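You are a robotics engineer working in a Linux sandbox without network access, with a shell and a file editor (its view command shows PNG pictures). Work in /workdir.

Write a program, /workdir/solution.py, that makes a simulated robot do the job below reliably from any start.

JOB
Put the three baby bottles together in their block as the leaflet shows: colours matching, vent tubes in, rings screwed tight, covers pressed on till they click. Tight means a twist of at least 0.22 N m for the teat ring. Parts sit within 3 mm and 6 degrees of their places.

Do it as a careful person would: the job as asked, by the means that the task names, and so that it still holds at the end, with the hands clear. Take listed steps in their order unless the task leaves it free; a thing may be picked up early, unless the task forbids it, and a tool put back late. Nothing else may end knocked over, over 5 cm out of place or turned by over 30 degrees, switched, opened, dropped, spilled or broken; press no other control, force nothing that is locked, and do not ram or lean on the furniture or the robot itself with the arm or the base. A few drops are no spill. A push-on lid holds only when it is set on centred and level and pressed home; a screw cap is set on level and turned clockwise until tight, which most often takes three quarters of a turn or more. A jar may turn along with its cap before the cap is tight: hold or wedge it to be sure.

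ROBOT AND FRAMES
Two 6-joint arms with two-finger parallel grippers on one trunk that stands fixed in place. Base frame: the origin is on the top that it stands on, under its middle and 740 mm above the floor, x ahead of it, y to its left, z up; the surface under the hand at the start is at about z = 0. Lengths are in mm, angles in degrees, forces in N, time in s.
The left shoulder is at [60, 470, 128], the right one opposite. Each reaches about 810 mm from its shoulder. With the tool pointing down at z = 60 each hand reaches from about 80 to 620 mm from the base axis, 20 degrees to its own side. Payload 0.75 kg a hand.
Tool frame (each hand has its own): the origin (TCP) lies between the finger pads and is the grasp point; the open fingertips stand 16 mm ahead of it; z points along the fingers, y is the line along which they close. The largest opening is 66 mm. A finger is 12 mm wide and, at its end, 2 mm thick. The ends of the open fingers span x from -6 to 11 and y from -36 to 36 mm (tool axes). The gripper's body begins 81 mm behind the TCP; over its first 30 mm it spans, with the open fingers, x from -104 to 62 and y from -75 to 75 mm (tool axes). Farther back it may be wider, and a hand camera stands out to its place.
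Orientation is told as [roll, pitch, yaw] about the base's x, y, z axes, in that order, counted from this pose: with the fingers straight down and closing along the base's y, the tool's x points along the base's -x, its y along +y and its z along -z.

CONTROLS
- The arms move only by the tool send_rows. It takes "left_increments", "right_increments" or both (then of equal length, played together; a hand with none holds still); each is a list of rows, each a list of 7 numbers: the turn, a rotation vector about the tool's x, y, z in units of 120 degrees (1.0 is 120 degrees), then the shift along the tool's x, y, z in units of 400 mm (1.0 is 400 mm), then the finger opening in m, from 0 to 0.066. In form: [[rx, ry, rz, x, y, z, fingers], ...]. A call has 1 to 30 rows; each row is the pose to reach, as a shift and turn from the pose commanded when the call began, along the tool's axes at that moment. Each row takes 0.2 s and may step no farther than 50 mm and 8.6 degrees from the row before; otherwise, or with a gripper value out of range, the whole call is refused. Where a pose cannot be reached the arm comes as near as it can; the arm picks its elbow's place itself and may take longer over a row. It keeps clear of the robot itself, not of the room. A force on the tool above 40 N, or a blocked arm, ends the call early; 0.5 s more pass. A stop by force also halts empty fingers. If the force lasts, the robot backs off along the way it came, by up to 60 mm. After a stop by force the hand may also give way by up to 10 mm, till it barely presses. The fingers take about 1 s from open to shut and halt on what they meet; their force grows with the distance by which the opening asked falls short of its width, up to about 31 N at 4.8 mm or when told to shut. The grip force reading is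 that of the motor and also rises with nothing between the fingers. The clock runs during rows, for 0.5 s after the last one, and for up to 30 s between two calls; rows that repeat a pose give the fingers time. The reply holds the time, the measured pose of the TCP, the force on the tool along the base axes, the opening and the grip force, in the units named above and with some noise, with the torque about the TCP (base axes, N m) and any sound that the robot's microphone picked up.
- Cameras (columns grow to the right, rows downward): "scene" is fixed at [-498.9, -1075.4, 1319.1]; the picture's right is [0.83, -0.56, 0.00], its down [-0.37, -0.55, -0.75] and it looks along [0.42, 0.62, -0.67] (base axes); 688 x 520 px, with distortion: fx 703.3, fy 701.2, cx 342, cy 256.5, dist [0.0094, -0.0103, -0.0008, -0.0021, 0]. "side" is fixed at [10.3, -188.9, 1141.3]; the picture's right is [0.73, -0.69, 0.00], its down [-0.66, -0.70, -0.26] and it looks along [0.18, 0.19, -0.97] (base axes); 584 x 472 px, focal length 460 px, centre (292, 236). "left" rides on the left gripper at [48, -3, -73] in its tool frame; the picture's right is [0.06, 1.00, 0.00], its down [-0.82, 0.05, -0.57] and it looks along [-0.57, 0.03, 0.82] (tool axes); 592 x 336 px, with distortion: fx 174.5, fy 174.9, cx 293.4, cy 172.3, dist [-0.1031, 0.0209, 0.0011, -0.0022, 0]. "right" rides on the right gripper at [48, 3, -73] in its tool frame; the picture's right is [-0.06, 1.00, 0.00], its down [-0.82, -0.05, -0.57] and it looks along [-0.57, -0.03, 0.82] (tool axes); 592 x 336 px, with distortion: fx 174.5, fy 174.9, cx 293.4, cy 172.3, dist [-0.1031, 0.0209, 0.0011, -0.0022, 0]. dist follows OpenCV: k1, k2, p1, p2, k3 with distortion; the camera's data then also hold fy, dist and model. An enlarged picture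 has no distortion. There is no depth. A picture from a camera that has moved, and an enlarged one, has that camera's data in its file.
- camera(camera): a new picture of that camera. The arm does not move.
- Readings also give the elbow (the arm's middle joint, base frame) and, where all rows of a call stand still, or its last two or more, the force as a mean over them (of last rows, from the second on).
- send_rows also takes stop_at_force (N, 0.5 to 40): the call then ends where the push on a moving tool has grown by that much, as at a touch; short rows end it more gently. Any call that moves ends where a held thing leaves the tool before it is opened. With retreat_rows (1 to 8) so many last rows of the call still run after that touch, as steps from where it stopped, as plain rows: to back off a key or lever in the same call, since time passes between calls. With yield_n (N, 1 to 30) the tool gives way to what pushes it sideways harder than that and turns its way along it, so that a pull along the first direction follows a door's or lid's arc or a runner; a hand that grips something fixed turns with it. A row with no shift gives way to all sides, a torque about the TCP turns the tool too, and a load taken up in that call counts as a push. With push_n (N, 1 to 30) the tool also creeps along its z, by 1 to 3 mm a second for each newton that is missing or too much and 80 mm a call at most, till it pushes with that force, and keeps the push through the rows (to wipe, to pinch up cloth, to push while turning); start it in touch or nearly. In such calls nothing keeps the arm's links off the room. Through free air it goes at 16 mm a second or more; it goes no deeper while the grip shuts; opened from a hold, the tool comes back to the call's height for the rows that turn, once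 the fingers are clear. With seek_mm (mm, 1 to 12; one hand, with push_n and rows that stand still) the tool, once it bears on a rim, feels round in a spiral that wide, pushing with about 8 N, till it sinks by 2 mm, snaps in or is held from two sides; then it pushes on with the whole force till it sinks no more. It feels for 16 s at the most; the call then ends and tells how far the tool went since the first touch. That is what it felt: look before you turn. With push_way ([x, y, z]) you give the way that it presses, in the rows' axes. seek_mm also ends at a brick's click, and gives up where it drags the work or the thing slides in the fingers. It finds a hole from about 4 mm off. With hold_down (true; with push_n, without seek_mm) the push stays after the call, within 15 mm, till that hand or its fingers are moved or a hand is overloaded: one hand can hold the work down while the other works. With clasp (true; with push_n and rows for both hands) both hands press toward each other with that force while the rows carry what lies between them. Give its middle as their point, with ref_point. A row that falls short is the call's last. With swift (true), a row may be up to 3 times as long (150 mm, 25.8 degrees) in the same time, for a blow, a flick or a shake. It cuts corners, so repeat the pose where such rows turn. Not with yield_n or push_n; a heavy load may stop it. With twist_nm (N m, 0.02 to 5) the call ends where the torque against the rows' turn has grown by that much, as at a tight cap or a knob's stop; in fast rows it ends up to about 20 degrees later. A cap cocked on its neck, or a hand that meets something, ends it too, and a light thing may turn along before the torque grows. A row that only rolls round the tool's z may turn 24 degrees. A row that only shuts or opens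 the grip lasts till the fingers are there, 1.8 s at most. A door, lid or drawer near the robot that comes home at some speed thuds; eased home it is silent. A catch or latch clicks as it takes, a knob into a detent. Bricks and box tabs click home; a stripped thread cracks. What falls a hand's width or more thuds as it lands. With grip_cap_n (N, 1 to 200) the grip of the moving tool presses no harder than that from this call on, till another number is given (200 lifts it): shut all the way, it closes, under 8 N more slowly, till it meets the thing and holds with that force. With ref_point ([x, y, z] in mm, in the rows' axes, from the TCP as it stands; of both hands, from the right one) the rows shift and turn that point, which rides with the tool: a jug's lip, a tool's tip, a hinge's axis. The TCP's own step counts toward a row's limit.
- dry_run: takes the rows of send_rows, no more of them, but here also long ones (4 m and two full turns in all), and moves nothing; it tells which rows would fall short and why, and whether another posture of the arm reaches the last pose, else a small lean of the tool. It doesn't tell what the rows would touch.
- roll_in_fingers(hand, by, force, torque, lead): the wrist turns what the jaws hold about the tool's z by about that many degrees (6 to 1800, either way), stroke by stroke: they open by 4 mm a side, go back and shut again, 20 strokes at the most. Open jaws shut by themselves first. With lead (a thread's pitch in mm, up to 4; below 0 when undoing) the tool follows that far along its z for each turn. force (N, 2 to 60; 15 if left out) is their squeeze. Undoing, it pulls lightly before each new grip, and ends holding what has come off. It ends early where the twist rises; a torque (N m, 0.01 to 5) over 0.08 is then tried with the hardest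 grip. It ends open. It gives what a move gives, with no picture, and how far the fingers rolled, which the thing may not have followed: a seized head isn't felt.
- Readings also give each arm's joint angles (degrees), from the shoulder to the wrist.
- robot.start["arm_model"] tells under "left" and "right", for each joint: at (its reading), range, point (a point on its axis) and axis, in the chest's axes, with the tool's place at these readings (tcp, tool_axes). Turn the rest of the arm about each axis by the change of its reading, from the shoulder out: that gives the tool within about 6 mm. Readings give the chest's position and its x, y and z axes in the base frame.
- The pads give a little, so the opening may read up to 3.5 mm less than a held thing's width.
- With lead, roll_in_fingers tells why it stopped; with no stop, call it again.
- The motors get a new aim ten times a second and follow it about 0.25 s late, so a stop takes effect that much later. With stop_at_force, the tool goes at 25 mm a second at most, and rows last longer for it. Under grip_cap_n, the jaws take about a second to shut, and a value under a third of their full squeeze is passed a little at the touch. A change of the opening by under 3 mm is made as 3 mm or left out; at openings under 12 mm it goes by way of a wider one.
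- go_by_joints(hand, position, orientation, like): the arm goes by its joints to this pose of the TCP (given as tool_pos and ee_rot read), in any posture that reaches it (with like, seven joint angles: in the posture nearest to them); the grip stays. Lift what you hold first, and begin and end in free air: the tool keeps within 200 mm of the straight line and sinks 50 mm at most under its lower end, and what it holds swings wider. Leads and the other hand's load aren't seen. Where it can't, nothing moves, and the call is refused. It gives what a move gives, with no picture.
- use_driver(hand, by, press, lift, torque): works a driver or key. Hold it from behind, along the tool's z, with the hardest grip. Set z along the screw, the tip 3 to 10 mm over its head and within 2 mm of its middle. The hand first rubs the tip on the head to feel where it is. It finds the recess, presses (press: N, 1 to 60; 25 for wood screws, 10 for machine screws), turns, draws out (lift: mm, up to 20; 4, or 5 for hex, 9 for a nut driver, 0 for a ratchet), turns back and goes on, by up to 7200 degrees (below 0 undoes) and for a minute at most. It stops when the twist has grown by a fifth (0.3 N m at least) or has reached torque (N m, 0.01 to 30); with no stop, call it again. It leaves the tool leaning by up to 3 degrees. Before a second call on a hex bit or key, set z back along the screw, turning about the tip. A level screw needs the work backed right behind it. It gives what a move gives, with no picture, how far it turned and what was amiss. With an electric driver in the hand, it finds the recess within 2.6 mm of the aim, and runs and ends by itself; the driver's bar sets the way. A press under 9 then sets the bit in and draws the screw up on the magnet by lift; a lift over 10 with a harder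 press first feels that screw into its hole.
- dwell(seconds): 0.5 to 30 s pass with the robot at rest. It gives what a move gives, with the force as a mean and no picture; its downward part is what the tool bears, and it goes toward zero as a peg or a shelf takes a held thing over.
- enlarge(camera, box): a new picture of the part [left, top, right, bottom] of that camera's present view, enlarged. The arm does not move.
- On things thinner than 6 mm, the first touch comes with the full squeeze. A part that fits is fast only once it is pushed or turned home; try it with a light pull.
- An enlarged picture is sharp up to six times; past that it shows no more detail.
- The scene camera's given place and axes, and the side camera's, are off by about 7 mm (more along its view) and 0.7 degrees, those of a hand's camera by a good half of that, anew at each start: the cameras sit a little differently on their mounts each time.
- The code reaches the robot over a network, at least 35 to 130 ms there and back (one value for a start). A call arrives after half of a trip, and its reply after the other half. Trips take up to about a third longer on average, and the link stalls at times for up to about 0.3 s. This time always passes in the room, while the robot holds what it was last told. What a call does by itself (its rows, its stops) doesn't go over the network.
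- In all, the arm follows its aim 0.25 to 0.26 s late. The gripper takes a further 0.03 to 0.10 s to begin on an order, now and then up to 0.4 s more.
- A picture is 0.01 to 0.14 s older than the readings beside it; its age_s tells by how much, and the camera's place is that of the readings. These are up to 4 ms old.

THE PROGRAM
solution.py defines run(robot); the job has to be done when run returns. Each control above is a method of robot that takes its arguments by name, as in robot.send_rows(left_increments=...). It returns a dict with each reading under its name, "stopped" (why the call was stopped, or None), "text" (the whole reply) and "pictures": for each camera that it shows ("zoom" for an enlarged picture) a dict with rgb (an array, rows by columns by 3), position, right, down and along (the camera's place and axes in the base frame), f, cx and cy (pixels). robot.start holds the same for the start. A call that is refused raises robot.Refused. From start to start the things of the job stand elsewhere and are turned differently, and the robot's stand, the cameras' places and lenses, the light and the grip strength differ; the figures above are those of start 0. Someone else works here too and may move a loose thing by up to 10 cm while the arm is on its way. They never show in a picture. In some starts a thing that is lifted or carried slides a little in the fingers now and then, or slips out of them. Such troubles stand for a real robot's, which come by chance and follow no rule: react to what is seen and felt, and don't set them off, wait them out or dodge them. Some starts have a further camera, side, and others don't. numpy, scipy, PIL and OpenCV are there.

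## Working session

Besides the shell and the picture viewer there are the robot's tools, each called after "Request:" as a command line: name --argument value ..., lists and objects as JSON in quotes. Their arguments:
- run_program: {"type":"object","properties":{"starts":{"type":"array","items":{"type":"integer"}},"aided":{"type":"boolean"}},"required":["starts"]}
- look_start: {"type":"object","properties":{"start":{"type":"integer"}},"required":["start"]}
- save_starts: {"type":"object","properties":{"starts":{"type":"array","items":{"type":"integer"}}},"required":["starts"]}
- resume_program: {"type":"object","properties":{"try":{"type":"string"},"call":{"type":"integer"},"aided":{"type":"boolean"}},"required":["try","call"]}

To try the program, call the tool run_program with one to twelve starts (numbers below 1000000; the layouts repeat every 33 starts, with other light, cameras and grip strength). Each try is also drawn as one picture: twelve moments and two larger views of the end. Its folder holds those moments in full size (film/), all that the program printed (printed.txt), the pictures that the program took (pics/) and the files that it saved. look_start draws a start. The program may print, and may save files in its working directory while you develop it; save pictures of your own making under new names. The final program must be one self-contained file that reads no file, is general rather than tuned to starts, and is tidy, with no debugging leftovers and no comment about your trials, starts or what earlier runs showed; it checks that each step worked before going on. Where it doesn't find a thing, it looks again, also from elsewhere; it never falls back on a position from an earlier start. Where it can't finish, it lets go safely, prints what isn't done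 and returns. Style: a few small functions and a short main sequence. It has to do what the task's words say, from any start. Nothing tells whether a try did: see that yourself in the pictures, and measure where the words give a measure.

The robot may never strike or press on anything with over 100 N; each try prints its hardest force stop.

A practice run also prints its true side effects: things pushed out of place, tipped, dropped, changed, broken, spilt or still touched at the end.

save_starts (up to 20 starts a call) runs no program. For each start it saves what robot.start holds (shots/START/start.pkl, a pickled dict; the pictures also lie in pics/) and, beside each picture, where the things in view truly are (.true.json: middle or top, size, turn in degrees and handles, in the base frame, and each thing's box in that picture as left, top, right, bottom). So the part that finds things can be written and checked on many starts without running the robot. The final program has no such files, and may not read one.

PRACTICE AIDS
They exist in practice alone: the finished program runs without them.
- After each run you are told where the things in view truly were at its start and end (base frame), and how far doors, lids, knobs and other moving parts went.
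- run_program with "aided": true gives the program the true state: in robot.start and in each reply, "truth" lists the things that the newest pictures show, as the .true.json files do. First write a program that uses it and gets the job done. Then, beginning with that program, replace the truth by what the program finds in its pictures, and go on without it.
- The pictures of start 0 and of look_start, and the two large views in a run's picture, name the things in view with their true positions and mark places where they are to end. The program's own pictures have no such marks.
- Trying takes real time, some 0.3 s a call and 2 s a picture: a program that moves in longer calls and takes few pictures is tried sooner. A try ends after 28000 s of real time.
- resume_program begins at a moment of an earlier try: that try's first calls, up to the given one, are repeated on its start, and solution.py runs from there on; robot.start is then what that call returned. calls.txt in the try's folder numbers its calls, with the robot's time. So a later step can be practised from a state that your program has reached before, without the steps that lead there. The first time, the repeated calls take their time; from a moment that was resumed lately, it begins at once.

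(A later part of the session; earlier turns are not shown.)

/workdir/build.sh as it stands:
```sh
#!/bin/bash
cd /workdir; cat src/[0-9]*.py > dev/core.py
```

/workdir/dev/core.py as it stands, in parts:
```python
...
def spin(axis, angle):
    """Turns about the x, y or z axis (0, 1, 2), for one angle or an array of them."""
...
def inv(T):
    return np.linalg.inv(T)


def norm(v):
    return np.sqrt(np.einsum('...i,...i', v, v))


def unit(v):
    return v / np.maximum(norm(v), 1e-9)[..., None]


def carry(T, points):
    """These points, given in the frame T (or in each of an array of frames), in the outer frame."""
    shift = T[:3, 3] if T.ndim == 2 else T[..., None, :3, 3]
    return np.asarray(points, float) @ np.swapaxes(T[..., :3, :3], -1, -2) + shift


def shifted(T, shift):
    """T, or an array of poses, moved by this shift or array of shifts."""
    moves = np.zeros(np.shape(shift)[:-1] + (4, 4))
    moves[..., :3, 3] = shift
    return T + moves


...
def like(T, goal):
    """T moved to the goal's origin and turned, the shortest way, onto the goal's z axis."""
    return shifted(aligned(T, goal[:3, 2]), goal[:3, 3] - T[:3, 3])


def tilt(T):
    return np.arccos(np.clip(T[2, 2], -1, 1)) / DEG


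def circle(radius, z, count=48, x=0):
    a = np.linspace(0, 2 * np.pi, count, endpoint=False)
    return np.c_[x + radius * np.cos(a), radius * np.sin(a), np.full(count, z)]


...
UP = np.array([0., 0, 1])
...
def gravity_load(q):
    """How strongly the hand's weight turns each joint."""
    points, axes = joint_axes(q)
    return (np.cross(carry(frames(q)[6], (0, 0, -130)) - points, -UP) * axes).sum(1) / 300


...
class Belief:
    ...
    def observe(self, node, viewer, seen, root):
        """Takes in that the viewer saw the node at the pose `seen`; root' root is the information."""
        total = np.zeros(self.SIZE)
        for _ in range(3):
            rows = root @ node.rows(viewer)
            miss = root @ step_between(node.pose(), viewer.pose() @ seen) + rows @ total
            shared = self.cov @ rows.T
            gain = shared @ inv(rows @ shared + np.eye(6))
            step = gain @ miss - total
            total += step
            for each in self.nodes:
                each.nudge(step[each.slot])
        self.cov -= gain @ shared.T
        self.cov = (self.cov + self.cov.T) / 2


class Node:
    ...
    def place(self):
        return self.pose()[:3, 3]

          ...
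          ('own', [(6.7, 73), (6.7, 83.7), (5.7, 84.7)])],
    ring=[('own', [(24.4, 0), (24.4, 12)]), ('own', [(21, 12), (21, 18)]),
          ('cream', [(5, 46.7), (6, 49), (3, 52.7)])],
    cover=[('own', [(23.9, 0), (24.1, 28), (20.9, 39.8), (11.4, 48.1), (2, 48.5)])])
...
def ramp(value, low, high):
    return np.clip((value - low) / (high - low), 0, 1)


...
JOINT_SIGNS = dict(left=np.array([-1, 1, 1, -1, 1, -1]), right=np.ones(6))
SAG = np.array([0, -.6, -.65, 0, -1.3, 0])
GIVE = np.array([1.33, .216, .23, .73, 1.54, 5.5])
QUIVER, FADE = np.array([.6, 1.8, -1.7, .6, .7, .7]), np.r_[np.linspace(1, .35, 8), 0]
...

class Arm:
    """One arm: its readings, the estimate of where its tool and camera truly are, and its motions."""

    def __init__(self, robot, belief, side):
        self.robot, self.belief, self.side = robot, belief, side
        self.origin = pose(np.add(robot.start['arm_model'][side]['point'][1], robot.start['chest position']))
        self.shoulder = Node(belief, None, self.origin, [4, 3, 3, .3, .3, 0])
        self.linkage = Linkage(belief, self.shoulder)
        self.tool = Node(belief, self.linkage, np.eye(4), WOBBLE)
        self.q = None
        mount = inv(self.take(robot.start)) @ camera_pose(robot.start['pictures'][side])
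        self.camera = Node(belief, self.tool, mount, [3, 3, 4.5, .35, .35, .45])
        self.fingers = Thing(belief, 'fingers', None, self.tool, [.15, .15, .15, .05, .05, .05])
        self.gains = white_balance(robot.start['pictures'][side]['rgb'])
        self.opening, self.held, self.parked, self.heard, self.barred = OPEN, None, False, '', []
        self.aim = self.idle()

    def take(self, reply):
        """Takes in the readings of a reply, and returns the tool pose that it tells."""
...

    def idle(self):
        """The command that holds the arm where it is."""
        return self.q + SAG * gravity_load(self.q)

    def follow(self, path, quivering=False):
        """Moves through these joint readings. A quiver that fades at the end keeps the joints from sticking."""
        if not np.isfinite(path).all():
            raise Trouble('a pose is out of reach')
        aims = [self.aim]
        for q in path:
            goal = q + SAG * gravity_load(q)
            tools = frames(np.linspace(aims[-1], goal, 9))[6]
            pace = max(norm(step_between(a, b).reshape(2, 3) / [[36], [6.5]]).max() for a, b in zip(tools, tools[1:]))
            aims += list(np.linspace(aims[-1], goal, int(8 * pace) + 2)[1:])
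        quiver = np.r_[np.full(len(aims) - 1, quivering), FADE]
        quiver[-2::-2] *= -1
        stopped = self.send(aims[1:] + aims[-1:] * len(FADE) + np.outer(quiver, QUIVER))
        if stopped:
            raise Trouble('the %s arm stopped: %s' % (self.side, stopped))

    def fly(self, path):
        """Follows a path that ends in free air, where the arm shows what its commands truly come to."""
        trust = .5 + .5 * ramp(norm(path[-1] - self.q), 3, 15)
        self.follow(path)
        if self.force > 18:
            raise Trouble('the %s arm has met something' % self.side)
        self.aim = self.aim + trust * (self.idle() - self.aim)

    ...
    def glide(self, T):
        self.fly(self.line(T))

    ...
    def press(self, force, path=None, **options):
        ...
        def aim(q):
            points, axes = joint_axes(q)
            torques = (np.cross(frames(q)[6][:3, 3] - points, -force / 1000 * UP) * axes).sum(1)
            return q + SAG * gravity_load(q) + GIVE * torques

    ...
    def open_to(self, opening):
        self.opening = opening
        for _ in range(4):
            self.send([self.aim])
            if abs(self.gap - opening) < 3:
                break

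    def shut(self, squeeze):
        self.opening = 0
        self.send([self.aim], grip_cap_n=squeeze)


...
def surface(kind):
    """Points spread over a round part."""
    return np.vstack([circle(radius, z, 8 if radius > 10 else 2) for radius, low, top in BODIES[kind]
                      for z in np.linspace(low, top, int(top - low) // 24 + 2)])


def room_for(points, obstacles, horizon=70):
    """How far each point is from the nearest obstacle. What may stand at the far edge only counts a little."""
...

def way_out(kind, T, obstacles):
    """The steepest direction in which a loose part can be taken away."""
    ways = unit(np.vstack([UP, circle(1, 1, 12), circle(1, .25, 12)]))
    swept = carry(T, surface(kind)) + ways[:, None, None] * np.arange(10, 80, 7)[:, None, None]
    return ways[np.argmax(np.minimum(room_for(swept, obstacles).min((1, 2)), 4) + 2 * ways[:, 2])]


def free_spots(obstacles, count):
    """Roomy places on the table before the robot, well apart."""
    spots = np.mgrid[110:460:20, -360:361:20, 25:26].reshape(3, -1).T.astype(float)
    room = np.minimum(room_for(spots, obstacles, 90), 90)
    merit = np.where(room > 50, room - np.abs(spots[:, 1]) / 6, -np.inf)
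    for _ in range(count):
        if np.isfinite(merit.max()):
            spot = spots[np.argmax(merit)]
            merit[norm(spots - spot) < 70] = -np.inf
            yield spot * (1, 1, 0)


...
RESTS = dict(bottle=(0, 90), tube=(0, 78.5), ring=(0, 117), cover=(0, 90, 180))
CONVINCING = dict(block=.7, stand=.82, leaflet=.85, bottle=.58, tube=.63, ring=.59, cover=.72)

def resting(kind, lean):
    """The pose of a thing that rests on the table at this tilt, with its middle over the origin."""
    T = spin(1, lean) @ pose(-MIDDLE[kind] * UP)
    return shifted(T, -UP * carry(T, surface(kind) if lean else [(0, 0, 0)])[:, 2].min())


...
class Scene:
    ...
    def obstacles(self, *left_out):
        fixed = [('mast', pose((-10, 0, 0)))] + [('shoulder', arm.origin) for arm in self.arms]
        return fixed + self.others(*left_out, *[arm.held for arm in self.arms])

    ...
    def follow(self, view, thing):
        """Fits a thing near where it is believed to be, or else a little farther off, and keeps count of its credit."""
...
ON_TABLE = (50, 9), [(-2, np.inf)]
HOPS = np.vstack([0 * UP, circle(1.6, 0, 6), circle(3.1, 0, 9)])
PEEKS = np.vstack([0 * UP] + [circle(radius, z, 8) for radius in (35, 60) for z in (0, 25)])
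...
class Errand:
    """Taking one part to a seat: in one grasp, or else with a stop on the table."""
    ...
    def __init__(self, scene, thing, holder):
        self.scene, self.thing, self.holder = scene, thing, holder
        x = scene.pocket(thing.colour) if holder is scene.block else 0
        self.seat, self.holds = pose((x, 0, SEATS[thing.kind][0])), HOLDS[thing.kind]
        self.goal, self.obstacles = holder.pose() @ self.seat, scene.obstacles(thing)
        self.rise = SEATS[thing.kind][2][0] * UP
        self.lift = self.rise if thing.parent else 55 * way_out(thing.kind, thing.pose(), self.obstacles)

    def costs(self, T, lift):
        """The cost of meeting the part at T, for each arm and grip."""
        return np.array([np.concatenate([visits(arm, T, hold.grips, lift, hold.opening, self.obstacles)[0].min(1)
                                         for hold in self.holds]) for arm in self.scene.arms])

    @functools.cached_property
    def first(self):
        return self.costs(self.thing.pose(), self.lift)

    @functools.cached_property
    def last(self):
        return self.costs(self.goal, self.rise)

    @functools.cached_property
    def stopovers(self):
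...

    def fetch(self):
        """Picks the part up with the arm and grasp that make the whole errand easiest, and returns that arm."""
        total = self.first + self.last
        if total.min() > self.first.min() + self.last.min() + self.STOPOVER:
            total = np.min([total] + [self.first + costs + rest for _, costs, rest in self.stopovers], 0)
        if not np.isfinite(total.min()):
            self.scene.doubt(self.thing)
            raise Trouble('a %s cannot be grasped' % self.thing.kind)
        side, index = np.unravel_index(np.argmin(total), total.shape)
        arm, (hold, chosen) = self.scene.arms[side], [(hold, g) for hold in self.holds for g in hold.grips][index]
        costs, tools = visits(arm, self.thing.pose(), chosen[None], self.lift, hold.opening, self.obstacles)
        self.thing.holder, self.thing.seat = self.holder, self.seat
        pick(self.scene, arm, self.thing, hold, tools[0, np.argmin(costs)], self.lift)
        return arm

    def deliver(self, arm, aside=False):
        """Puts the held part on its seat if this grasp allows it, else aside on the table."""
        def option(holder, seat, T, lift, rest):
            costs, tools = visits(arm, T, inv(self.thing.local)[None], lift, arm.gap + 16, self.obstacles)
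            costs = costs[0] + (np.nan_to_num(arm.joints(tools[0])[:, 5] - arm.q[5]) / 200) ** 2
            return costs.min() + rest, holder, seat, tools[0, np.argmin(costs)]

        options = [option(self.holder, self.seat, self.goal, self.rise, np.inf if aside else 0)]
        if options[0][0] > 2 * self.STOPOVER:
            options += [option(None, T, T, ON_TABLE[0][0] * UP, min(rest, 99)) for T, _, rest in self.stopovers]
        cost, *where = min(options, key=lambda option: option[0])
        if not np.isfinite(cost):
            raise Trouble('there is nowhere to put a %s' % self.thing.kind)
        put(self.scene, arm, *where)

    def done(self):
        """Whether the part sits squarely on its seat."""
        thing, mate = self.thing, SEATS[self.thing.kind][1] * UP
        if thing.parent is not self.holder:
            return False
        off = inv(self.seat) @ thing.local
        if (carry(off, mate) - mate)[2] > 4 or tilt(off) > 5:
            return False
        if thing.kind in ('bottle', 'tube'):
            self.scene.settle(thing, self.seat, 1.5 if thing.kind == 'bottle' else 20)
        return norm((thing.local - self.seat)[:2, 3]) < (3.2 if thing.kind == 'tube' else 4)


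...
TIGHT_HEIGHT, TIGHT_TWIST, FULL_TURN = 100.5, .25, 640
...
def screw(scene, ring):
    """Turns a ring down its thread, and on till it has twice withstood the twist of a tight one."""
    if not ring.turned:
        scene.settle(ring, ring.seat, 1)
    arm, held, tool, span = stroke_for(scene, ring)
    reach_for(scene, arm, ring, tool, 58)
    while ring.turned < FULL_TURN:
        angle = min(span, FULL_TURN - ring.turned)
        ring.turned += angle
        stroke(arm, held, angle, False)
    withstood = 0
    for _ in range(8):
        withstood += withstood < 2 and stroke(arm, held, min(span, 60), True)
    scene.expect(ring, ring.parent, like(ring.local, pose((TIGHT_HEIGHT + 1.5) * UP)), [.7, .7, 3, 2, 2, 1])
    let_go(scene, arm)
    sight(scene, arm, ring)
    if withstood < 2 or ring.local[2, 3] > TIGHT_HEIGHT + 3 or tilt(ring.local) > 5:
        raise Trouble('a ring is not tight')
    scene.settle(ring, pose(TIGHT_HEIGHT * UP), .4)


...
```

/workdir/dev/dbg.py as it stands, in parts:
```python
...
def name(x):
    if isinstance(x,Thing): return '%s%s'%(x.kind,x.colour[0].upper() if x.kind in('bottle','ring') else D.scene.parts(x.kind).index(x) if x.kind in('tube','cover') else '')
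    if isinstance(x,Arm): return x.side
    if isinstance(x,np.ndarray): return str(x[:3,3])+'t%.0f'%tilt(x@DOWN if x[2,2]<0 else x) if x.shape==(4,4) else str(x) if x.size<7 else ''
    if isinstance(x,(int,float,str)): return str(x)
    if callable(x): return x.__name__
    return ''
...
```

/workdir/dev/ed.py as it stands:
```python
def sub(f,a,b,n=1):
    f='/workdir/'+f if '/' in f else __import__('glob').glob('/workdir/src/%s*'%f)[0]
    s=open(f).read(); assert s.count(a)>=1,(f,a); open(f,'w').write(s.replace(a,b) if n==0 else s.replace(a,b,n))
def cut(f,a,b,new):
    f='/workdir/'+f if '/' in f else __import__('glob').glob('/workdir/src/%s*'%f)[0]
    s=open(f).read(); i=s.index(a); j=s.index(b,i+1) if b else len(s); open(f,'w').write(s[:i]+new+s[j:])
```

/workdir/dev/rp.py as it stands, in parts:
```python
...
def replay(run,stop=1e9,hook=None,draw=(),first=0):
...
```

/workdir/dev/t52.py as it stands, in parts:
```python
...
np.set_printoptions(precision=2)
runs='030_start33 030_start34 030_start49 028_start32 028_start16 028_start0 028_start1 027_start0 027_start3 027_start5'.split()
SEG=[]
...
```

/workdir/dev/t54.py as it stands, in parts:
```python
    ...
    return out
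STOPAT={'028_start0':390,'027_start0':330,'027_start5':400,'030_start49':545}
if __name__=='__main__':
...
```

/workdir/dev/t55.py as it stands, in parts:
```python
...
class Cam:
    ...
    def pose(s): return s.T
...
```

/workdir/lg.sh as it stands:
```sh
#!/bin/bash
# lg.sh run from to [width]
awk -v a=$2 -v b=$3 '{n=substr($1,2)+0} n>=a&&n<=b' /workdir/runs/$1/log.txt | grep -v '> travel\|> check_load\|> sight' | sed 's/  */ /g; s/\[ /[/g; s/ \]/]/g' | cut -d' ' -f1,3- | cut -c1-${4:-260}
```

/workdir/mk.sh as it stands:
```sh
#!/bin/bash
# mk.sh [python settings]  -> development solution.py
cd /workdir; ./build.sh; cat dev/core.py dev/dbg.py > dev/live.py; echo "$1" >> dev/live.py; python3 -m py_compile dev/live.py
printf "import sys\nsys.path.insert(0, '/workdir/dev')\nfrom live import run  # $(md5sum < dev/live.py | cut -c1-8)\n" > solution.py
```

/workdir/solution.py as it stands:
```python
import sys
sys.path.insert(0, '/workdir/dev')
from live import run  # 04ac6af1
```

```bash
cd /workdir/dev; export OMP_NUM_THREADS=1 OPENBLAS_NUM_THREADS=1; python3 - <<'E'
from ed import *
sub('20',"""    ring=[('own', [(24.4, 0), (24.4, 12)]), ('own', [(21, 12), (21, 18)]),
          ('cream', [(5, 46.7), (6, 49), (3, 52.7)])],""","""    ring=[('own', [(24.4, 0), (24.4, 12)]), ('cream', [(5, 46.7), (6, 49), (3, 52.7)])],""")
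sub('45','ring=.59','ring=.61')
# arm
sub('30',"SAG = np.array([0, -.6, -.65, 0, -1.3, 0])\n","SAG, SLACK = np.array([(0, -.9, -.65, -1.8, -1.3, 0), (0, .35, 0, 0, 0, 0)])\n")
sub('30',"class Arm:",'''def command_for(q):
    """The command under which the soft joints come to rest at these readings."""
    return q + SAG * gravity_load(q) + SLACK


class Arm:''')
sub('30',"self.aim = self.idle()\n\n    def take","self.aim = command_for(self.q)\n\n    def take")
sub('30',"self.aim = self.idle()\n                return","self.aim = command_for(self.q)\n                return")
cut('30',"    def idle(self):","    def follow(","")
sub('30',"goal = q + SAG * gravity_load(q)","goal = command_for(q)")
sub('30',"quiver = np.r_[np.full(len(aims) - 1, quivering), FADE]\n","quiver = np.r_[np.full(len(aims) - 1, quivering), FADE] * np.clip(gravity_load(path[-1])[1] / 1.45, 1, 1.3)\n")
sub('30',"        trust = .5 + .5 * ramp(norm(path[-1] - self.q), 3, 15)\n","")
sub('30',"self.aim + trust * (self.idle() - self.aim)","self.aim + .3 * (command_for(self.q) - self.aim)")
sub('30',"return q + SAG * gravity_load(q) + GIVE * torques","return command_for(q) + GIVE * torques")
# planning
cut('40',"def way_out(","def free_spots(",'''def way_out(kind, T, obstacles):
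    """A short and steep shift that takes a loose part to where it can be raised freely."""
    ways = unit(np.vstack([UP, circle(1, 1, 12), circle(1, .25, 12)]))
    shifts, parts = np.vstack([length * ways for length in (55, 85, 115)]), np.linspace(.12, 1, 16)[:, None, None]
    swept = carry(T, surface(kind)) + np.vstack([parts * shifts, shifts + 80 * parts * UP])[:, :, None]
    room = room_for(swept, obstacles)
    room = np.minimum(room[:16].min((0, 2)), 4) + np.minimum(room[16:].min((0, 2)), 10)
    return shifts[np.argmax(room + 2 * unit(shifts)[:, 2] - norm(shifts) / 40)]


''')
sub('60',"55 * way_out(","way_out(")
sub('60',"HOPS = np.vstack([0 * UP, circle(1.6, 0, 6), circle(3.1, 0, 9)])","HOPS = spin(2, 137.5 * np.arange(16))[:, :3, 0] * .8 * np.sqrt(np.arange(16))[:, None]")
cut('60',"    @functools.cached_property\n    def stopovers","    def fetch(",'''    def on_table(self, lean):
        """Poses of the part at this tilt on free spots of the table."""
        rests = spin(2, np.arange(0, 360, 60 if lean else 360)) @ resting(self.thing.kind, lean)
        return [shifted(rest, spot) for spot in free_spots(self.obstacles, 6 if lean else 12) for rest in rests]

    @functools.cached_property
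    def stopovers(self):
        """Poses on the table: each with the costs of meeting the part there and of taking it on from there."""
        poses = self.on_table(RESTS['tube'][1] if self.thing.kind == 'tube' else 0)
        there = [self.costs(T, ON_TABLE[0][0] * UP) for T in poses]
        return [(T, costs, (costs + self.last).min() + self.STOPOVER) for T, costs in zip(poses, there)]

''')
sub('60',"""        cost, *where = min(options""","""        for lean in (60, 40, 20, 0):
            if not np.isfinite([option[0] for option in options]).any():
                options += [option(None, T, T, ON_TABLE[0][0] * UP, 0) for T in self.on_table(lean)]
        cost, *where = min(options""")
sub('60',"""        if thing.parent is not self.holder:
            return False
        off = inv(self.seat) @ thing.local
        if (carry(off, mate) - mate)[2] > 4 or tilt(off) > 5:""","""        if thing.parent is not self.holder or thing.turned:
            return thing.parent is self.holder
        off = inv(self.seat) @ thing.local
        if (carry(off, mate) - mate)[2] > (6.5 if thing.kind == 'ring' else 4.5) or tilt(off) > 5:""")
sub('60',"""    for _ in range(3):
        arm.shut(200)
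        if 39 < arm.gap < 45.5:
            return
        rise = 3 if arm.gap > 42 else -3
        arm.open_to(58)
        arm.glide(shifted(arm.tool.pose(), rise * UP))
""","""    for _ in range(5):
        arm.shut(200)
        if 39 < arm.gap < 45.5:
            return
        T = shifted(arm.tool.pose(), (3.5 if arm.gap > 42 else -3.5) * UP)
        arm.open_to(58)
        arm.glide(T)
""")
sub('60',"like(ring.local, pose((TIGHT_HEIGHT + 1.5) * UP)), [.7, .7, 3, 2, 2, 1])","like(ring.local, pose(TIGHT_HEIGHT * UP)), [.7, .7, 2.5, 2, 2, 1])")
sub('60',"TIGHT_HEIGHT + 3 or","TIGHT_HEIGHT + 4 or")
E
cd ..; grep -n "idle\|SAG" src/*.py dev/dbg.py; ./build.sh; cd dev; cat > t56.py <<'E'
from rp import *
S=replay('030_start34',175)
for t in S.parts('tube')+S.parts('cover')+S.parts('ring'):
    t0=time.time(); print(name(t),t.place(),way_out(t.kind,t.pose(),S.obstacles(t)),time.time()-t0)
t=S.parts('tube')[2]; e=Errand(S,t,S.parts('bottle')[0]); print(e.first.min(1),e.last.min(1),(e.first+e.last).min(1))
S=replay('030_start34',193); t=S.parts('tube')[2]; e=Errand(S,t,S.parts('bottle')[0])
import rp
rp.put=lambda sc,arm,h,seat,tool: print('put',h,name(seat),name(tool))
t0=time.time(); e.deliver(S.arms[0]); print(time.time()-t0)
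S=replay('030_start49',220)
for t in S.parts('tube'):
    print(name(t),t.place(),way_out(t.kind,t.pose(),S.obstacles(t)))
E
python3 t56.py
```

```text
src/30_arm.py:7:SAG, SLACK = np.array([(0, -.9, -.65, -1.8, -1.3, 0), (0, .35, 0, 0, 0, 0)])
src/30_arm.py:24:    return q + SAG * gravity_load(q) + SLACK
tube0 [ 294.2 -126.2   49.5] [  0.  111.6  27.9] 0.009538412094116211
tube1 [ 390.5 -122.3   49.2] [-96.6 -55.8  27.9] 0.008456945419311523
tube2 [464.1 355.    3.8] [60.1  0.  60.1] 0.00917363166809082
cover0 [ 421.7 -285.8   -0.1] [ 0.  0. 55.] 0.008700370788574219
cover1 [ 543.3 -423.2   -0. ] [ 0.  0. 55.] 0.0042455196380615234
cover2 [ 342.2 -564.6    0.1] [ 0.  0. 55.] 0.003873109817504883
ringG [199.8  71.   -0.1] [ 0.  0. 55.] 0.007010221481323242
ringO [ 238.9 -378.5   -0.1] [ 0.  0. 55.] 0.012322664260864258
ringP [ 327.  -278.9   -0.2] [ 0.  0. 55.] 0.018039226531982422
[inf inf] [2.7 1.7] [inf inf]
put None [321.2 194.    3.5]t60 [282.5 125.9  56.2]t55
1.5646634101867676
tube0 [236.9  13.8  49.4] [96.6 55.8 27.9]
tube1 [398.7 350.    8. ] [38.9  0.  38.9]
tube2 [222.3 107.3  49.4] [111.6   0.   27.9]
```

```bash
cd /workdir/dev; export OMP_NUM_THREADS=1 OPENBLAS_NUM_THREADS=1; python3 - <<'E'
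from ed import *
sub('40',"room + 2 * unit(shifts)[:, 2] - norm","room + 2 * unit(shifts) @ (UP + T[:3, 2] / 2) - norm")
sub('40','"""A short and steep shift that takes a loose part to where it can be raised freely."""','"""A short and steep shift that takes a loose part, top first, to where it can be raised freely."""')
E
cd ..; ./build.sh; cd dev; python3 t56.py; cat t17.py | head -40
```

```text
tube0 [ 294.2 -126.2   49.5] [  0.  111.6  27.9] 0.009119272232055664
tube1 [ 390.5 -122.3   49.2] [-96.6 -55.8  27.9] 0.008629322052001953
tube2 [464.1 355.    3.8] [60.1  0.  60.1] 0.008498668670654297
cover0 [ 421.7 -285.8   -0.1] [ 0.  0. 55.] 0.008089780807495117
cover1 [ 543.3 -423.2   -0. ] [ 0.  0. 55.] 0.0038831233978271484
cover2 [ 342.2 -564.6    0.1] [ 0.  0. 55.] 0.003724813461303711
ringG [199.8  71.   -0.1] [ 0.  0. 55.] 0.006110191345214844
ringO [ 238.9 -378.5   -0.1] [ 0.  0. 55.] 0.01036834716796875
ringP [ 327.  -278.9   -0.2] [ 0.  0. 55.] 0.014245271682739258
[inf inf] [2.7 1.7] [inf inf]
put None [321.2 194.    3.5]t60 [282.5 125.9  56.2]t55
1.4742872714996338
tube0 [236.9  13.8  49.4] [96.6 55.8 27.9]
tube1 [398.7 350.    8. ] [33.7 19.4 38.9]
tube2 [222.3 107.3  49.4] [111.6   0.   27.9]
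from rp import *
LAY=pickle.load(open('/workdir/v/layouts.pkl','rb'))
def scene_for(s):
    st=pickle.load(open(f'/workdir/shots/{s}/start.pkl','rb')); S=Scene(type('R',(),dict(start=st))); free=list(S.things)
    for k,col,c,t in LAY[s] if isinstance(LAY[s][0],tuple) else [(k,None,c,t) for k,c,t in truth_list(LAY[s])]:
        th=[x for x in free if x.kind==k][0]; free.remove(th); th.credit=3
        if k=='leaflet': T=pose(c,(0,0,t['yaw']))
        else: T=pose(c)@spin(2,t['yaw'])@spin(1,t['tilt'])@pose((0,0,-MID[k]))
        th.attach(None,T,np.zeros(6))
    S.marks=np.eye(3); return S
def one(s):
    S=scene_for(s); out=[]; t0=time.time(); G=vars(sys.modules["rp"])
    lean=lambda L:np.arctan2(L[2,0],-L[2,2])/DEG
    def pick(scene,arm,th,hold,tool,lift):
        th.handled=True; th.attach(arm.tool,inv(tool)@th.pose(),np.zeros(6)); arm.held=th; out.append('%s%s%.0f'%(th.kind[0],arm.side[0].upper(),lean(inv(th.local)))); G['tl']=tool
    def put(scene,arm,holder,seat,tool):
        th=arm.held; arm.held=None; T=tool@th.local; th.attach(holder,inv(holder.pose())@T if holder else T,np.zeros(6)); 
        c=sum(visits(arm,T,(inv(T)@tool)[None],30*UP,30,S.obstacles(th))[0].min() for _ in [0]); out[-1]+='%s%s'%('' if holder else '*','' if c<5 else '!%.0f'%c)
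    G['pick'],G['put']=pick,put
    for kind in('bottle','tube','ring','cover'):
        for i in range(3):
            part,holder=choose(S,kind)
            try:
                install(S,part,holder)
                if kind=='ring': arm,held,tool,span=stroke_for(S,part); out.append('(%s%d,%d)'%(arm.side[0],span,round(tilt(held@DOWN))))
            except Trouble as e: out.append('XX[%s]'%e); part.attach(holder,pose((0,0,SEATS[kind][0])),np.zeros(6))
            part.fitted=True
    return '%2d %.0fs '%(s,time.time()-t0)+' '.join(out)
if __name__=='__main__':
    from multiprocessing import Pool
    for r in Pool(2).imap(one,[int(x) for x in sys.argv[1:]] or range(33)): print(r,flush=True)
```

```bash
cd /workdir/dev; export OMP_NUM_THREADS=1 OPENBLAS_NUM_THREADS=1; python3 - <<'E'
from ed import *
sub('40',"room + 2 * unit(shifts) @ (UP + T[:3, 2] / 2) - norm","room + 2 * unit(shifts)[:, 2] - norm")
sub('40',"""    ways = unit(np.vstack([UP, circle(1, 1, 12), circle(1, .25, 12)]))
""","""    ways = unit(np.vstack([UP, circle(1, 1, 24), circle(1, .5, 24), circle(1, .2, 24)]))
    ways = ways[ways[:, :2] @ T[:2, 2] > -.1]
""")
E
cd ..; ./build.sh; cd dev; python3 t56.py | grep -v 'cover\|ring'; time python3 t17.py
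```

```text
tube0 [ 294.2 -126.2   49.5] [ 29.2 108.9  22.6] 0.03338265419006348
tube1 [ 390.5 -122.3   49.2] [-97.7 -56.4  22.6] 0.03609204292297363
tube2 [464.1 355.    3.8] [-102.9    0.    51.4] 0.020834922790527344
[3.3 inf] [2.7 1.7] [ 6. inf]
put None [321.2 194.    3.5]t60 [282.5 125.9  56.2]t55
1.9503087997436523
tube0 [236.9  13.8  49.4] [-79.7 -79.7  22.6]
tube1 [398.7 350.    8. ] [38.9  0.  38.9]
tube2 [222.3 107.3  49.4] [112.8   0.   22.6]
 0 5s bL-0 bL-0 bL-0 tL10 tL10 tL-60!6 rL-0!inf (l230,0) rL-30!inf (l330,0) rR-0* rL-0!inf (l330,0) cL-0!inf cR-10!inf cR-30!inf
 1 4s bL-20 bL-30 bL40 tR-10 tL-30 XX[a tube cannot be grasped] rR-0!inf (r330,0) rR-0!inf (r330,0) rR-0!inf (r330,0) cR-0!inf cR-0!inf cR-0!inf
 2 5s bR-0 bL-0 bL-20 tL10 tL-10 tR-30 rR-0!inf (l330,0) rR-0!inf (r330,0) rR-10!inf (l330,0) cR-0!inf cR10!inf cR-10!inf
 3 4s bL-10 bL-30 bL-0* bR-0 tR-10 tL-20 tL-40 rR-0!inf (r330,0) rR-0!inf (r330,0) rR-20!inf (r330,0) cR-0!inf cR-0!inf cR-0!inf
 4 4s bL-0 bL-20 bR-30 tR-10 tL-10 tL-40 rR-0!inf (r330,0) rR-0!inf (r330,0) rR-0!inf (l330,0) cR-0!inf cR-0!inf cR-0!inf
 5 6s bL-0 bL-0 bL-0 tL10 tL10 tR-90!inf rL-0!inf (r330,0) rL-20!inf (l330,0) rR-20!inf (l330,0) cR-0!inf cL-10!inf cL-20!inf
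 6 5s bL-0 bL-0 bL-20 tL10 tL-10 tL-40 rR-0!inf (l240,0) rR-0!inf (r330,0) rR-10!inf (l210,0) cR-0!inf cR-0!inf cR-10!inf
 7 6s bL-10 bR-20 bL40 tR-20 tL-20 tL-90!inf rR-0!inf (r330,0) rR-0!inf (r330,0) rR-0!inf (r330,0) cR-0!inf cR-0!inf cR-0!inf
 8 4s bL-0 bL-0 bL-0 tL10 tL10 tL-60!6 rR-10!inf (l330,0) rL-20!inf (l330,0) rR-30!inf (l330,0) cL-10!inf cR-20!inf cR20!inf
 9 4s bL-0 bL-10 bR-10 tL10 tL-10 tL-30 rR-0!inf (r330,0) rR-0!inf (r330,0) rR-0!inf (l330,0) cR-0!inf cR-0!inf cR-10!inf
10 5s bL-0 bL-0 bL-20 tL10 tL-10 tL30 rR-10!inf (r330,0) rR-10!inf (l330,0) rR-30!inf (l330,0) cR-0!inf cR-10!inf cR-30!inf
11 4s bL-0 bL-0 bL-0 tL10 tL10 tL-60!6 rR-0!inf (r250,0) rR-10!inf (l330,0) rR-20!inf (l330,0) cR-0!inf cR-10!inf cR-30!inf
12 4s bL-0 bL-0 bL-10 tL10 tL10 tL-10 rR-0!inf (r330,0) rR-0!inf (l330,0) rL-0!inf (l330,0) cR-0!inf cR-10!inf cL-30!inf
13 7s bL-0 bL-0 bL-0 tL10 tL10 tL-90!inf rR-10!inf (l330,0) rR-30!inf (l330,0) rR-0* rL-0!inf (l330,0) cL-0!inf cL-10!inf cR-20!inf
14 6s bL-0 bL-0 bL-0 tL10 tL10 tL-90!inf rL-10!inf (l330,0) rL-30!inf (l330,0) rR-30!inf (l330,0) cL-30!inf cR-30!inf cR-30!inf
15 6s bL-0 bL-0 bL-0 tL10 tL10 tL-60!6 rR-0!inf (l330,0) rR-20!inf (l330,0) rR-40!inf (l330,0) cR-0!inf cL-10!inf cR-20!inf
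16 4s bL-0 bL-10 bL-20 tL10 tL-0 tL60!8 rR-0!inf (r330,0) rR-0!inf (r330,0) rR20!inf (l330,0) cR-0!inf cR-0!inf cR-20!inf
17 4s bL-0 bL-0 bL-20 tL10 tL-0 tL-20 rR-0!inf (r330,0) rR-10!inf (l330,0) rR-30!inf (l330,0) cR-0!inf cR-10!inf cL-20!inf
18 5s bL-0 bL-0 bL-0 tL10 tL-0 tL-60!6 rR-10!inf (l330,0) rL-20!inf (l330,0) rR-30!inf (l330,0) cL-0!inf cR-10!inf cR-30!inf
19 4s bL-0 bL-10 bL-30 tL-0 tL-20 tL-60!7 rR-0!inf (r330,0) rR-10!inf (r330,0) rR-10!inf (l330,0) cR-0!inf cR-0!inf cR-10!inf
20 5s bR-0 bL-0 bL30 tL-0 tR-10 tR40 rR-0!inf (r330,0) rR-0!inf (r330,0) rR-10!inf (l330,0) cR-0!inf cR-0!inf cR-10!inf
21 4s bL-0 bL-0 bL-10 tL10 tL-10 tL-50 rR-0!inf (l330,0) rR-10!inf (r90,8) rR-10!inf (l330,0) cR-0!inf cR-10!inf cL-20!inf
22 6s bR-0 bL-10 bL-30 tL10 tL-20 tL60!8 rR-0!inf (l330,0) rR-0!inf (r330,0) rR-0!inf (r330,0) cR-0!inf cR-0!inf cR-0!inf
23 5s bL-0 bL-10 bL-20 tL10 tL-10 tL-30 rR-0!inf (r330,0) rR-0!inf (r330,0) rR-0!inf (r330,0) cR-0!inf cR-0!inf cR-0!inf
24 5s bL-0 bL-10 bL-30 tL10 tR-10 tL60!8 rR-0!inf (r330,0) rR-0!inf (r330,0) rR-0!inf (r330,0) cR-0!inf cR-0!inf cR-0!inf
25 4s bL-0 bL-10 bL-10 tL10 tL10 tL-20 rR-0!inf (r330,0) rR-10!inf (l330,0) rR-30!inf (l330,0) cR-0!inf cR-10!inf cR30!inf
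26 4s bL-0 bR-20 bL-20 tR10 tL-10 tR-20 rR-0!inf (r330,0) rR-0!inf (r330,0) rR-0!inf (l330,0) cR-0!inf cR-0!inf cR-0!inf
27 4s bL-0 bL-10 bL-30 tL-0 tL-20 tL40 rR-10!inf (l330,0) rR10!inf (r330,0) rR40!inf (r330,0) cR-0!inf cR-0!inf cR-10!inf
28 3s bL-0 bL-0 bL-0 tL10 tL10 tL-50 rR-0!inf (l330,0) rR-20!inf (l330,0) rR-40!inf (l330,0) cR-0!inf cR-20!inf cR-40!inf
29 4s bL-0 bL-10 bL-30 tL10 tL-20 tR30 rR-0!inf (r330,0) rR-0!inf (r330,0) rR10!inf (r330,0) cR-0!inf cR-0!inf cR-0!inf
30 5s bL-0 bL-0 bL-0 tL10 tL10 tL-90* tR-40 rR-10!inf (l330,0) rR-20!inf (l330,0) rR-40!inf (l330,0) cR-10!inf cL-30!inf cR-30!inf
31 5s bL-0 bL-0 bL-0 tL10 tL10 tL60!7 rL-0!inf (l330,0) rL-20!inf (l330,0) rR-30!inf (l330,0) cR20!inf cR-30!inf cR-40!inf
32 4s bL-0 bR-10 bL-20 tL10 tL-10 tL-60!6 rR-0!inf (r330,0) rR-0!inf (r330,0) rR-10!inf (l330,0) cR-0!inf cR-10!inf cR20!inf
real	1m18.726s
user	2m21.663s
sys	0m10.602s
```

```bash
cd /workdir; ./mk.sh "CAP=900"; cat solution.py
```

```text
import sys
sys.path.insert(0, '/workdir/dev')
from live import run  # 0b95b996
```

Request:
run_program --starts '[67,40,46,54,60,63]' --aided true

```text
start 67: the program ran to its end; ended at 1134 s after 500 calls; force stops 0; side effects: none; picture: runs/031_start67/film.png
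truly, at the start (base frame, mm): bottle block middle [291.0, -129.0, 15.0], turned -176.0 degrees; vented bottle middle [500.0, 386.0, 56.0], turned -179.0 degrees; vent tube middle [397.0, 103.0, 43.0], turned -24.0 degrees; vented bottle middle [249.0, 312.0, 56.0], turned -62.0 degrees; vent tube middle [423.0, 338.0, 16.0], turned 126.0 degrees; vented bottle middle [168.0, 216.0, 56.0], turned -77.0 degrees; vent tube middle [297.0, 52.0, 43.0], turned 124.0 degrees; teat ring middle [325.0, -279.0, 27.0], turned 94.0 degrees; teat cover middle [419.0, -285.0, 25.0], turned 64.0 degrees; teat ring middle [237.0, -379.0, 27.0], turned -69.0 degrees; teat cover middle [542.0, -422.0, 25.0], turned 127.0 degrees; teat ring middle [196.0, 71.0, 27.0], turned -144.0 degrees; teat cover middle [341.0, -564.0, 25.0], turned 75.0 degrees; bottle leaflet middle [600.0, -57.0, 133.0], turned -93.0 degrees; tube stand middle [409.0, 263.0, 42.0], turned -89.0 degrees
truly, at the end (base frame, mm): bottle block middle [291.0, -129.0, 15.0], turned -176.0 degrees; vented bottle middle [385.0, -121.0, 64.0], turned -123.0 degrees; vent tube middle [385.0, -121.0, 92.0], turned 166.0 degrees; vented bottle middle [291.0, -129.0, 64.0], turned 143.0 degrees; vent tube middle [197.0, -133.0, 92.0], turned 79.0 degrees; vented bottle middle [197.0, -134.0, 64.0], turned 126.0 degrees; vent tube middle [291.0, -128.0, 92.0], turned -12.0 degrees; teat ring middle [385.0, -121.0, 135.0], turned 131.0 degrees; teat cover middle [385.0, -121.0, 145.0], turned 89.0 degrees; teat ring middle [291.0, -129.0, 135.0], turned 9.0 degrees; teat cover middle [291.0, -129.0, 145.0], turned 143.0 degrees; teat ring middle [197.0, -134.0, 135.0], turned -102.0 degrees; teat cover middle [197.0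, -134.0, 145.0], turned 160.0 degrees; tube stand middle [409.0, 263.0, 42.0], turned -89.0 degrees
calls 500 clock 1134 real 2456 steps 12 troubles 1 #85 the left arm has met something

start 40: the program ran to its end; ended at 1100 s after 493 calls; force stops 0; side effects: none; picture: runs/031_start40/film.png
truly, at the start (base frame, mm): bottle block middle [218.0, -133.0, 15.0], turned -42.0 degrees; vented bottle middle [184.0, 387.0, 56.0], turned 153.0 degrees; vent tube middle [498.0, 315.0, 43.0], turned 159.0 degrees; vented bottle middle [297.0, 76.0, 56.0], turned 41.0 degrees; vent tube middle [177.0, 131.0, 43.0], turned -170.0 degrees; vented bottle middle [162.0, 298.0, 56.0], turned -19.0 degrees; vent tube middle [286.0, 244.0, 12.0], turned 14.0 degrees; teat ring middle [468.0, -436.0, 27.0], turned 88.0 degrees; teat cover middle [359.0, -325.0, 25.0], turned -143.0 degrees; teat ring middle [278.0, -553.0, 27.0], turned 161.0 degrees; teat cover middle [250.0, -367.0, 25.0], turned -51.0 degrees; teat ring middle [130.0, -328.0, 27.0], turned 169.0 degrees; teat cover middle [403.0, -567.0, 25.0], turned 180.0 degrees; tube stand middle [405.0, 230.0, 42.0], turned -90.0 degrees; spare teats box middle [725.0, 420.0, 75.0], turned -83.0 degrees; bottle leaflet middle [532.0, -124.0, 133.0], turned -83.0 degrees
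truly, at the end (base frame, mm): bottle block middle [218.0, -134.0, 15.0], turned -42.0 degrees; vented bottle middle [147.0, -71.0, 64.0], turned -6.0 degrees; vent tube middle [146.0, -71.0, 92.0], turned -9.0 degrees; vented bottle middle [218.0, -133.0, 64.0], turned -62.0 degrees; vent tube middle [289.0, -197.0, 92.0], turned 54.0 degrees; vented bottle middle [289.0, -197.0, 64.0], turned 52.0 degrees; vent tube middle [218.0, -133.0, 92.0], turned 63.0 degrees; teat ring middle [147.0, -71.0, 135.0], turned -114.0 degrees; teat cover middle [289.0, -197.0, 145.0], turned -125.0 degrees; teat ring middle [218.0, -133.0, 135.0], turned -37.0 degrees; teat cover middle [147.0, -71.0, 145.0], turned -2.0 degrees; teat ring middle [289.0, -197.0, 135.0], turned -142.0 degrees; teat cover middle [218.0, -133.0, 145.0], turned -97.0 degrees; tube stand middle [405.0, 230.0, 42.0], turned -90.0 degrees
calls 493 clock 1100 real 2359 steps 12 troubles 1 #124 the left arm has met something

start 46: the program ran to its end; ended at 1173 s after 529 calls; force stops 0; side effects: none; picture: runs/031_start46/film.png
truly, at the start (base frame, mm): bottle block middle [235.0, 163.0, 15.0], turned -74.0 degrees; vented bottle middle [563.0, 362.0, 56.0], turned 108.0 degrees; vent tube middle [404.0, 583.0, 43.0], turned -13.0 degrees; vented bottle middle [370.0, 99.0, 56.0], turned 80.0 degrees; vent tube middle [338.0, 604.0, 43.0], turned -27.0 degrees; vented bottle middle [201.0, 407.0, 56.0], turned 86.0 degrees; vent tube middle [323.0, 393.0, 12.0], turned 30.0 degrees; teat ring middle [98.0, -316.0, 27.0], turned -94.0 degrees; teat cover middle [370.0, 244.0, 25.0], turned 157.0 degrees; teat ring middle [400.0, -276.0, 27.0], turned 23.0 degrees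; teat cover middle [300.0, -326.0, 25.0], turned -178.0 degrees; teat ring middle [221.0, -199.0, 27.0], turned 35.0 degrees; teat cover middle [335.0, -60.0, 25.0], turned 168.0 degrees; bottle leaflet middle [556.0, 69.0, 133.0], turned -99.0 degrees; tube stand middle [405.0, 430.0, 42.0], turned -90.0 degrees
truly, at the end (base frame, mm): bottle block middle [235.0, 163.0, 15.0], turned -74.0 degrees; vented bottle middle [209.0, 254.0, 64.0], turned -56.0 degrees; vent tube middle [260.0, 73.0, 93.0], turned 153.0 degrees; vented bottle middle [234.0, 163.0, 64.0], turned -21.0 degrees; vent tube middle [235.0, 163.0, 93.0], turned 162.0 degrees; vented bottle middle [261.0, 72.0, 64.0], turned -62.0 degrees; vent tube middle [208.0, 253.0, 92.0], turned 88.0 degrees; teat ring middle [209.0, 254.0, 135.0], turned 2.0 degrees; teat cover middle [209.0, 254.0, 145.0], turned 135.0 degrees; teat ring middle [234.0, 163.0, 135.0], turned -111.0 degrees; teat cover middle [261.0, 72.0, 145.0], turned -111.0 degrees; teat ring middle [261.0, 72.0, 135.0], turned 140.0 degrees; teat cover middle [234.0, 163.0, 145.0], turned 168.0 degrees; tube stand middle [405.0, 430.0, 42.0], turned -90.0 degrees
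calls 529 clock 1173 real 2508 steps 12 troubles 1 #208 the right arm has met something

start 54: the program ran to its end; ended at 1492 s after 697 calls; force stops 0; side effects: none; picture: runs/031_start54/film.png
truly, at the start (base frame, mm): bottle block middle [288.0, 8.0, 15.0], turned 170.0 degrees; vented bottle middle [252.0, 495.0, 56.0], turned -87.0 degrees; vent tube middle [323.0, 556.0, 43.0], turned 114.0 degrees; vented bottle middle [225.0, 140.0, 56.0], turned -135.0 degrees; vent tube middle [365.0, 204.0, 43.0], turned 91.0 degrees; vented bottle middle [254.0, 287.0, 56.0], turned -96.0 degrees; vent tube middle [371.0, 314.0, 15.0], turned 93.0 degrees; teat ring middle [163.0, -134.0, 27.0], turned -104.0 degrees; teat cover middle [341.0, 129.0, 25.0], turned -35.0 degrees; teat ring middle [291.0, -295.0, 27.0], turned -98.0 degrees; teat cover middle [370.0, -250.0, 25.0], turned 127.0 degrees; teat ring middle [353.0, -118.0, 27.0], turned -96.0 degrees; teat cover middle [190.0, -329.0, 25.0], turned -165.0 degrees; bottle leaflet middle [610.0, 115.0, 133.0], turned -93.0 degrees; tube stand middle [421.0, 354.0, 42.0], turned -82.0 degrees
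truly, at the end (base frame, mm): bottle block middle [289.0, 8.0, 15.0], turned 170.0 degrees; vented bottle middle [383.0, -8.0, 64.0], turned -153.0 degrees; vent tube middle [194.0, 23.0, 93.0], turned -109.0 degrees; vented bottle middle [289.0, 8.0, 64.0], turned 99.0 degrees; vent tube middle [289.0, 8.0, 92.0], turned -54.0 degrees; vented bottle middle [195.0, 24.0, 64.0], turned 141.0 degrees; vent tube middle [388.0, -15.0, 93.0], turned 19.0 degrees; teat ring middle [454.0, -155.0, 27.0], turned -157.0 degrees; teat cover middle [341.0, 129.0, 25.0], turned -35.0 degrees; teat ring middle [289.0, 8.0, 135.0], turned -30.0 degrees; teat cover middle [370.0, -250.0, 25.0], turned 127.0 degrees; teat ring middle [195.0, 24.0, 135.0], turned 10.0 degrees; teat cover middle [190.0, -329.0, 25.0], turned -165.0 degrees; tube stand middle [421.0, 354.0, 42.0], turned -82.0 degrees
Stopped, because a ring does not go onto its seat.
Not fitted: purple ring, white cover, white cover, white cover
calls 697 clock 1492 real 3969 steps 9 troubles 8 #375 a ring does not go onto its seat; #422 a ring does not go onto its seat; #466 a ring does not go onto its seat; #510 a ring does not go onto its seat; #554 a ring does not go onto its seat; #602 a ring does not go onto its seat; #644 a ring does not go onto its seat; #686 a ring does not go ont

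start 60: the program ran to its end; ended at 1286 s after 578 calls; force stops 1, the hardest at 40 N; side effects: none; picture: runs/031_start60/film.png
truly, at the start (base frame, mm): bottle block middle [283.0, -62.0, 15.0], turned 87.0 degrees; vented bottle middle [291.0, 388.0, 56.0], turned -164.0 degrees; vent tube middle [188.0, 369.0, 43.0], turned 135.0 degrees; vented bottle middle [127.0, 186.0, 56.0], turned 106.0 degrees; vent tube middle [447.0, 281.0, 43.0], turned 178.0 degrees; vented bottle middle [450.0, 499.0, 56.0], turned -47.0 degrees; vent tube middle [206.0, 308.0, 12.0], turned -25.0 degrees; teat ring middle [607.0, -290.0, 27.0], turned -85.0 degrees; teat cover middle [159.0, -268.0, 25.0], turned -4.0 degrees; teat ring middle [487.0, -287.0, 27.0], turned -97.0 degrees; teat cover middle [246.0, -414.0, 25.0], turned 39.0 degrees; teat ring middle [334.0, -378.0, 27.0], turned -166.0 degrees; teat cover middle [403.0, -293.0, 25.0], turned -146.0 degrees; bottle leaflet middle [512.0, -14.0, 133.0], turned -93.0 degrees; tube stand middle [401.0, 332.0, 42.0], turned -96.0 degrees
truly, at the end (base frame, mm): bottle block middle [283.0, -62.0, 15.0], turned 87.0 degrees; vented bottle middle [278.0, -157.0, 64.0], turned -1.0 degrees; vent tube middle [287.0, 33.0, 92.0], turned 79.0 degrees; vented bottle middle [283.0, -62.0, 64.0], turned 3.0 degrees; vent tube middle [283.0, -62.0, 92.0], turned 27.0 degrees; vented bottle middle [288.0, 33.0, 64.0], turned -158.0 degrees; vent tube middle [279.0, -157.0, 92.0], turned 43.0 degrees; teat ring middle [278.0, -157.0, 135.0], turned 75.0 degrees; teat cover middle [278.0, -157.0, 145.0], turned -19.0 degrees; teat ring middle [283.0, -62.0, 135.0], turned 97.0 degrees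; teat cover middle [283.0, -62.0, 145.0], turned 82.0 degrees; teat ring middle [288.0, 33.0, 135.0], turned -24.0 degrees; teat cover middle [288.0, 33.0, 145.0], turned -96.0 degrees; tube stand middle [401.0, 332.0, 42.0], turned -96.0 degrees
calls 578 clock 1286 real 2859 steps 12 troubles 2 #130 a bottle does not go onto its seat; #322 the right arm has met something

start 63: the program ran to its end; ended at 1240 s after 535 calls; force stops 0; side effects: none; picture: runs/031_start63/film.png
truly, at the start (base frame, mm): bottle block middle [230.0, 108.0, 15.0], turned -150.0 degrees; vented bottle middle [251.0, 582.0, 56.0], turned -48.0 degrees; vent tube middle [479.0, 397.0, 43.0], turned -145.0 degrees; vented bottle middle [267.0, 319.0, 56.0], turned 165.0 degrees; vent tube middle [189.0, 376.0, 43.0], turned 28.0 degrees; vented bottle middle [572.0, 426.0, 56.0], turned -98.0 degrees; vent tube middle [417.0, 566.0, 12.0], turned -94.0 degrees; teat ring middle [373.0, -163.0, 27.0], turned 86.0 degrees; teat cover middle [336.0, -412.0, 25.0], turned 65.0 degrees; teat ring middle [274.0, -273.0, 27.0], turned 114.0 degrees; teat cover middle [151.0, -336.0, 25.0], turned -16.0 degrees; teat ring middle [520.0, -183.0, 27.0], turned -14.0 degrees; teat cover middle [163.0, -173.0, 25.0], turned 122.0 degrees; tube stand middle [405.0, 430.0, 42.0], turned -90.0 degrees; bottle leaflet middle [612.0, 105.0, 133.0], turned -96.0 degrees
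truly, at the end (base frame, mm): bottle block middle [231.0, 108.0, 15.0], turned -151.0 degrees; vented bottle middle [314.0, 155.0, 64.0], turned 121.0 degrees; vent tube middle [230.0, 107.0, 92.0], turned 83.0 degrees; vented bottle middle [231.0, 107.0, 64.0], turned 35.0 degrees; vent tube middle [147.0, 61.0, 92.0], turned -169.0 degrees; vented bottle middle [148.0, 61.0, 64.0], turned 35.0 degrees; vent tube middle [314.0, 154.0, 92.0], turned -20.0 degrees; teat ring middle [314.0, 155.0, 135.0], turned -86.0 degrees; teat cover middle [148.0, 61.0, 145.0], turned 148.0 degrees; teat ring middle [231.0, 107.0, 135.0], turned -87.0 degrees; teat cover middle [231.0, 107.0, 145.0], turned 163.0 degrees; teat ring middle [148.0, 61.0, 135.0], turned 51.0 degrees; teat cover middle [314.0, 155.0, 145.0], turned 156.0 degrees; tube stand middle [405.0, 430.0, 42.0], turned -90.0 degrees
calls 535 clock 1240 real 2748 steps 12 troubles 1 #507 the right arm has met something
```

```bash
cd /workdir; grep -n "=== step\|TROUBLE" runs/031_start54/log.txt | cut -c1-90; for x in 67:85 40:124 46:208 60:322 63:507; do s=${x%:*}; n=${x#*:}; ./lg.sh 031_start$s $((n-1)) $n 170 | grep -v look | head -5; done; grep -h "stopped in row" runs/031_start60/log.txt | grep -v torque | cut -c1-250
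```

```text
1:#0 0s === step 0 bottle real 0
124:#70 137s === step 1 bottle real 241
174:#94 189s === step 2 bottle real 337
221:#117 241s === step 3 tube real 445
261:#137 282s === step 4 tube real 518
297:#153 312s === step 5 tube real 573
368:#188 386s === step 6 ring real 712
482:#255 548s === step 7 ring real 1062
596:#326 723s === step 8 ring real 1460
695:#375 827s       !! TROUBLE a ring does not go onto its seat
790:#422 925s       !! TROUBLE a ring does not go onto its seat
880:#466 1015s       !! TROUBLE a ring does not go onto its seat
970:#510 1106s       !! TROUBLE a ring does not go onto its seat
1060:#554 1195s       !! TROUBLE a ring does not go onto its seat
1158:#602 1292s       !! TROUBLE a ring does not go onto its seat
1244:#644 1378s       !! TROUBLE a ring does not go onto its seat
1330:#686 1466s       !! TROUBLE a ring does not go onto its seat
#85 . l12 p[202.3 -128.7 165.5] F[5 -19 3] Tz-0.05 gap35.7 
#85 !! TROUBLE the left arm has met something
#85 > recover 
#123 . l12 p[288.9 -181.5 177.5] F[0 0 2] Tz-0.01 gap35.9 
#124 . l11 p[290.5 -182.3 137.4] F[6 -20 2] Tz0.04 gap35.9 
#124 !! TROUBLE the left arm has met something
#124 > recover 
#208 . r13 p[258.1 72.8 179.] F[6 17 4] Tz-0.06 gap49.0 
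#208 !! TROUBLE the right arm has met something
#208 > recover 
#321 > peek right bottleG [285.3 34.2 112.8]
#322 . r11 p[258.1 68.5 173.1] F[6 17 4] Tz0.00 gap48.2 
#322 !! TROUBLE the right arm has met something
#322 > recover 
#507 . r12 p[225.6 109. 210.4] F[4 18 5] Tz-0.03 gap45.8 
#507 !! TROUBLE the right arm has met something
#507 > recover 
#362 796s     . l30 p[286.8  35.9 141.4] F[ 4 -7  5] Tz-0.08 gap41.0  stops so far: 1, the hardest at 40 N | stopped in row 11 (left hand): the force on the tool passed its limit at 40 N (the readings are from after the stop); the commanded pose is n
```

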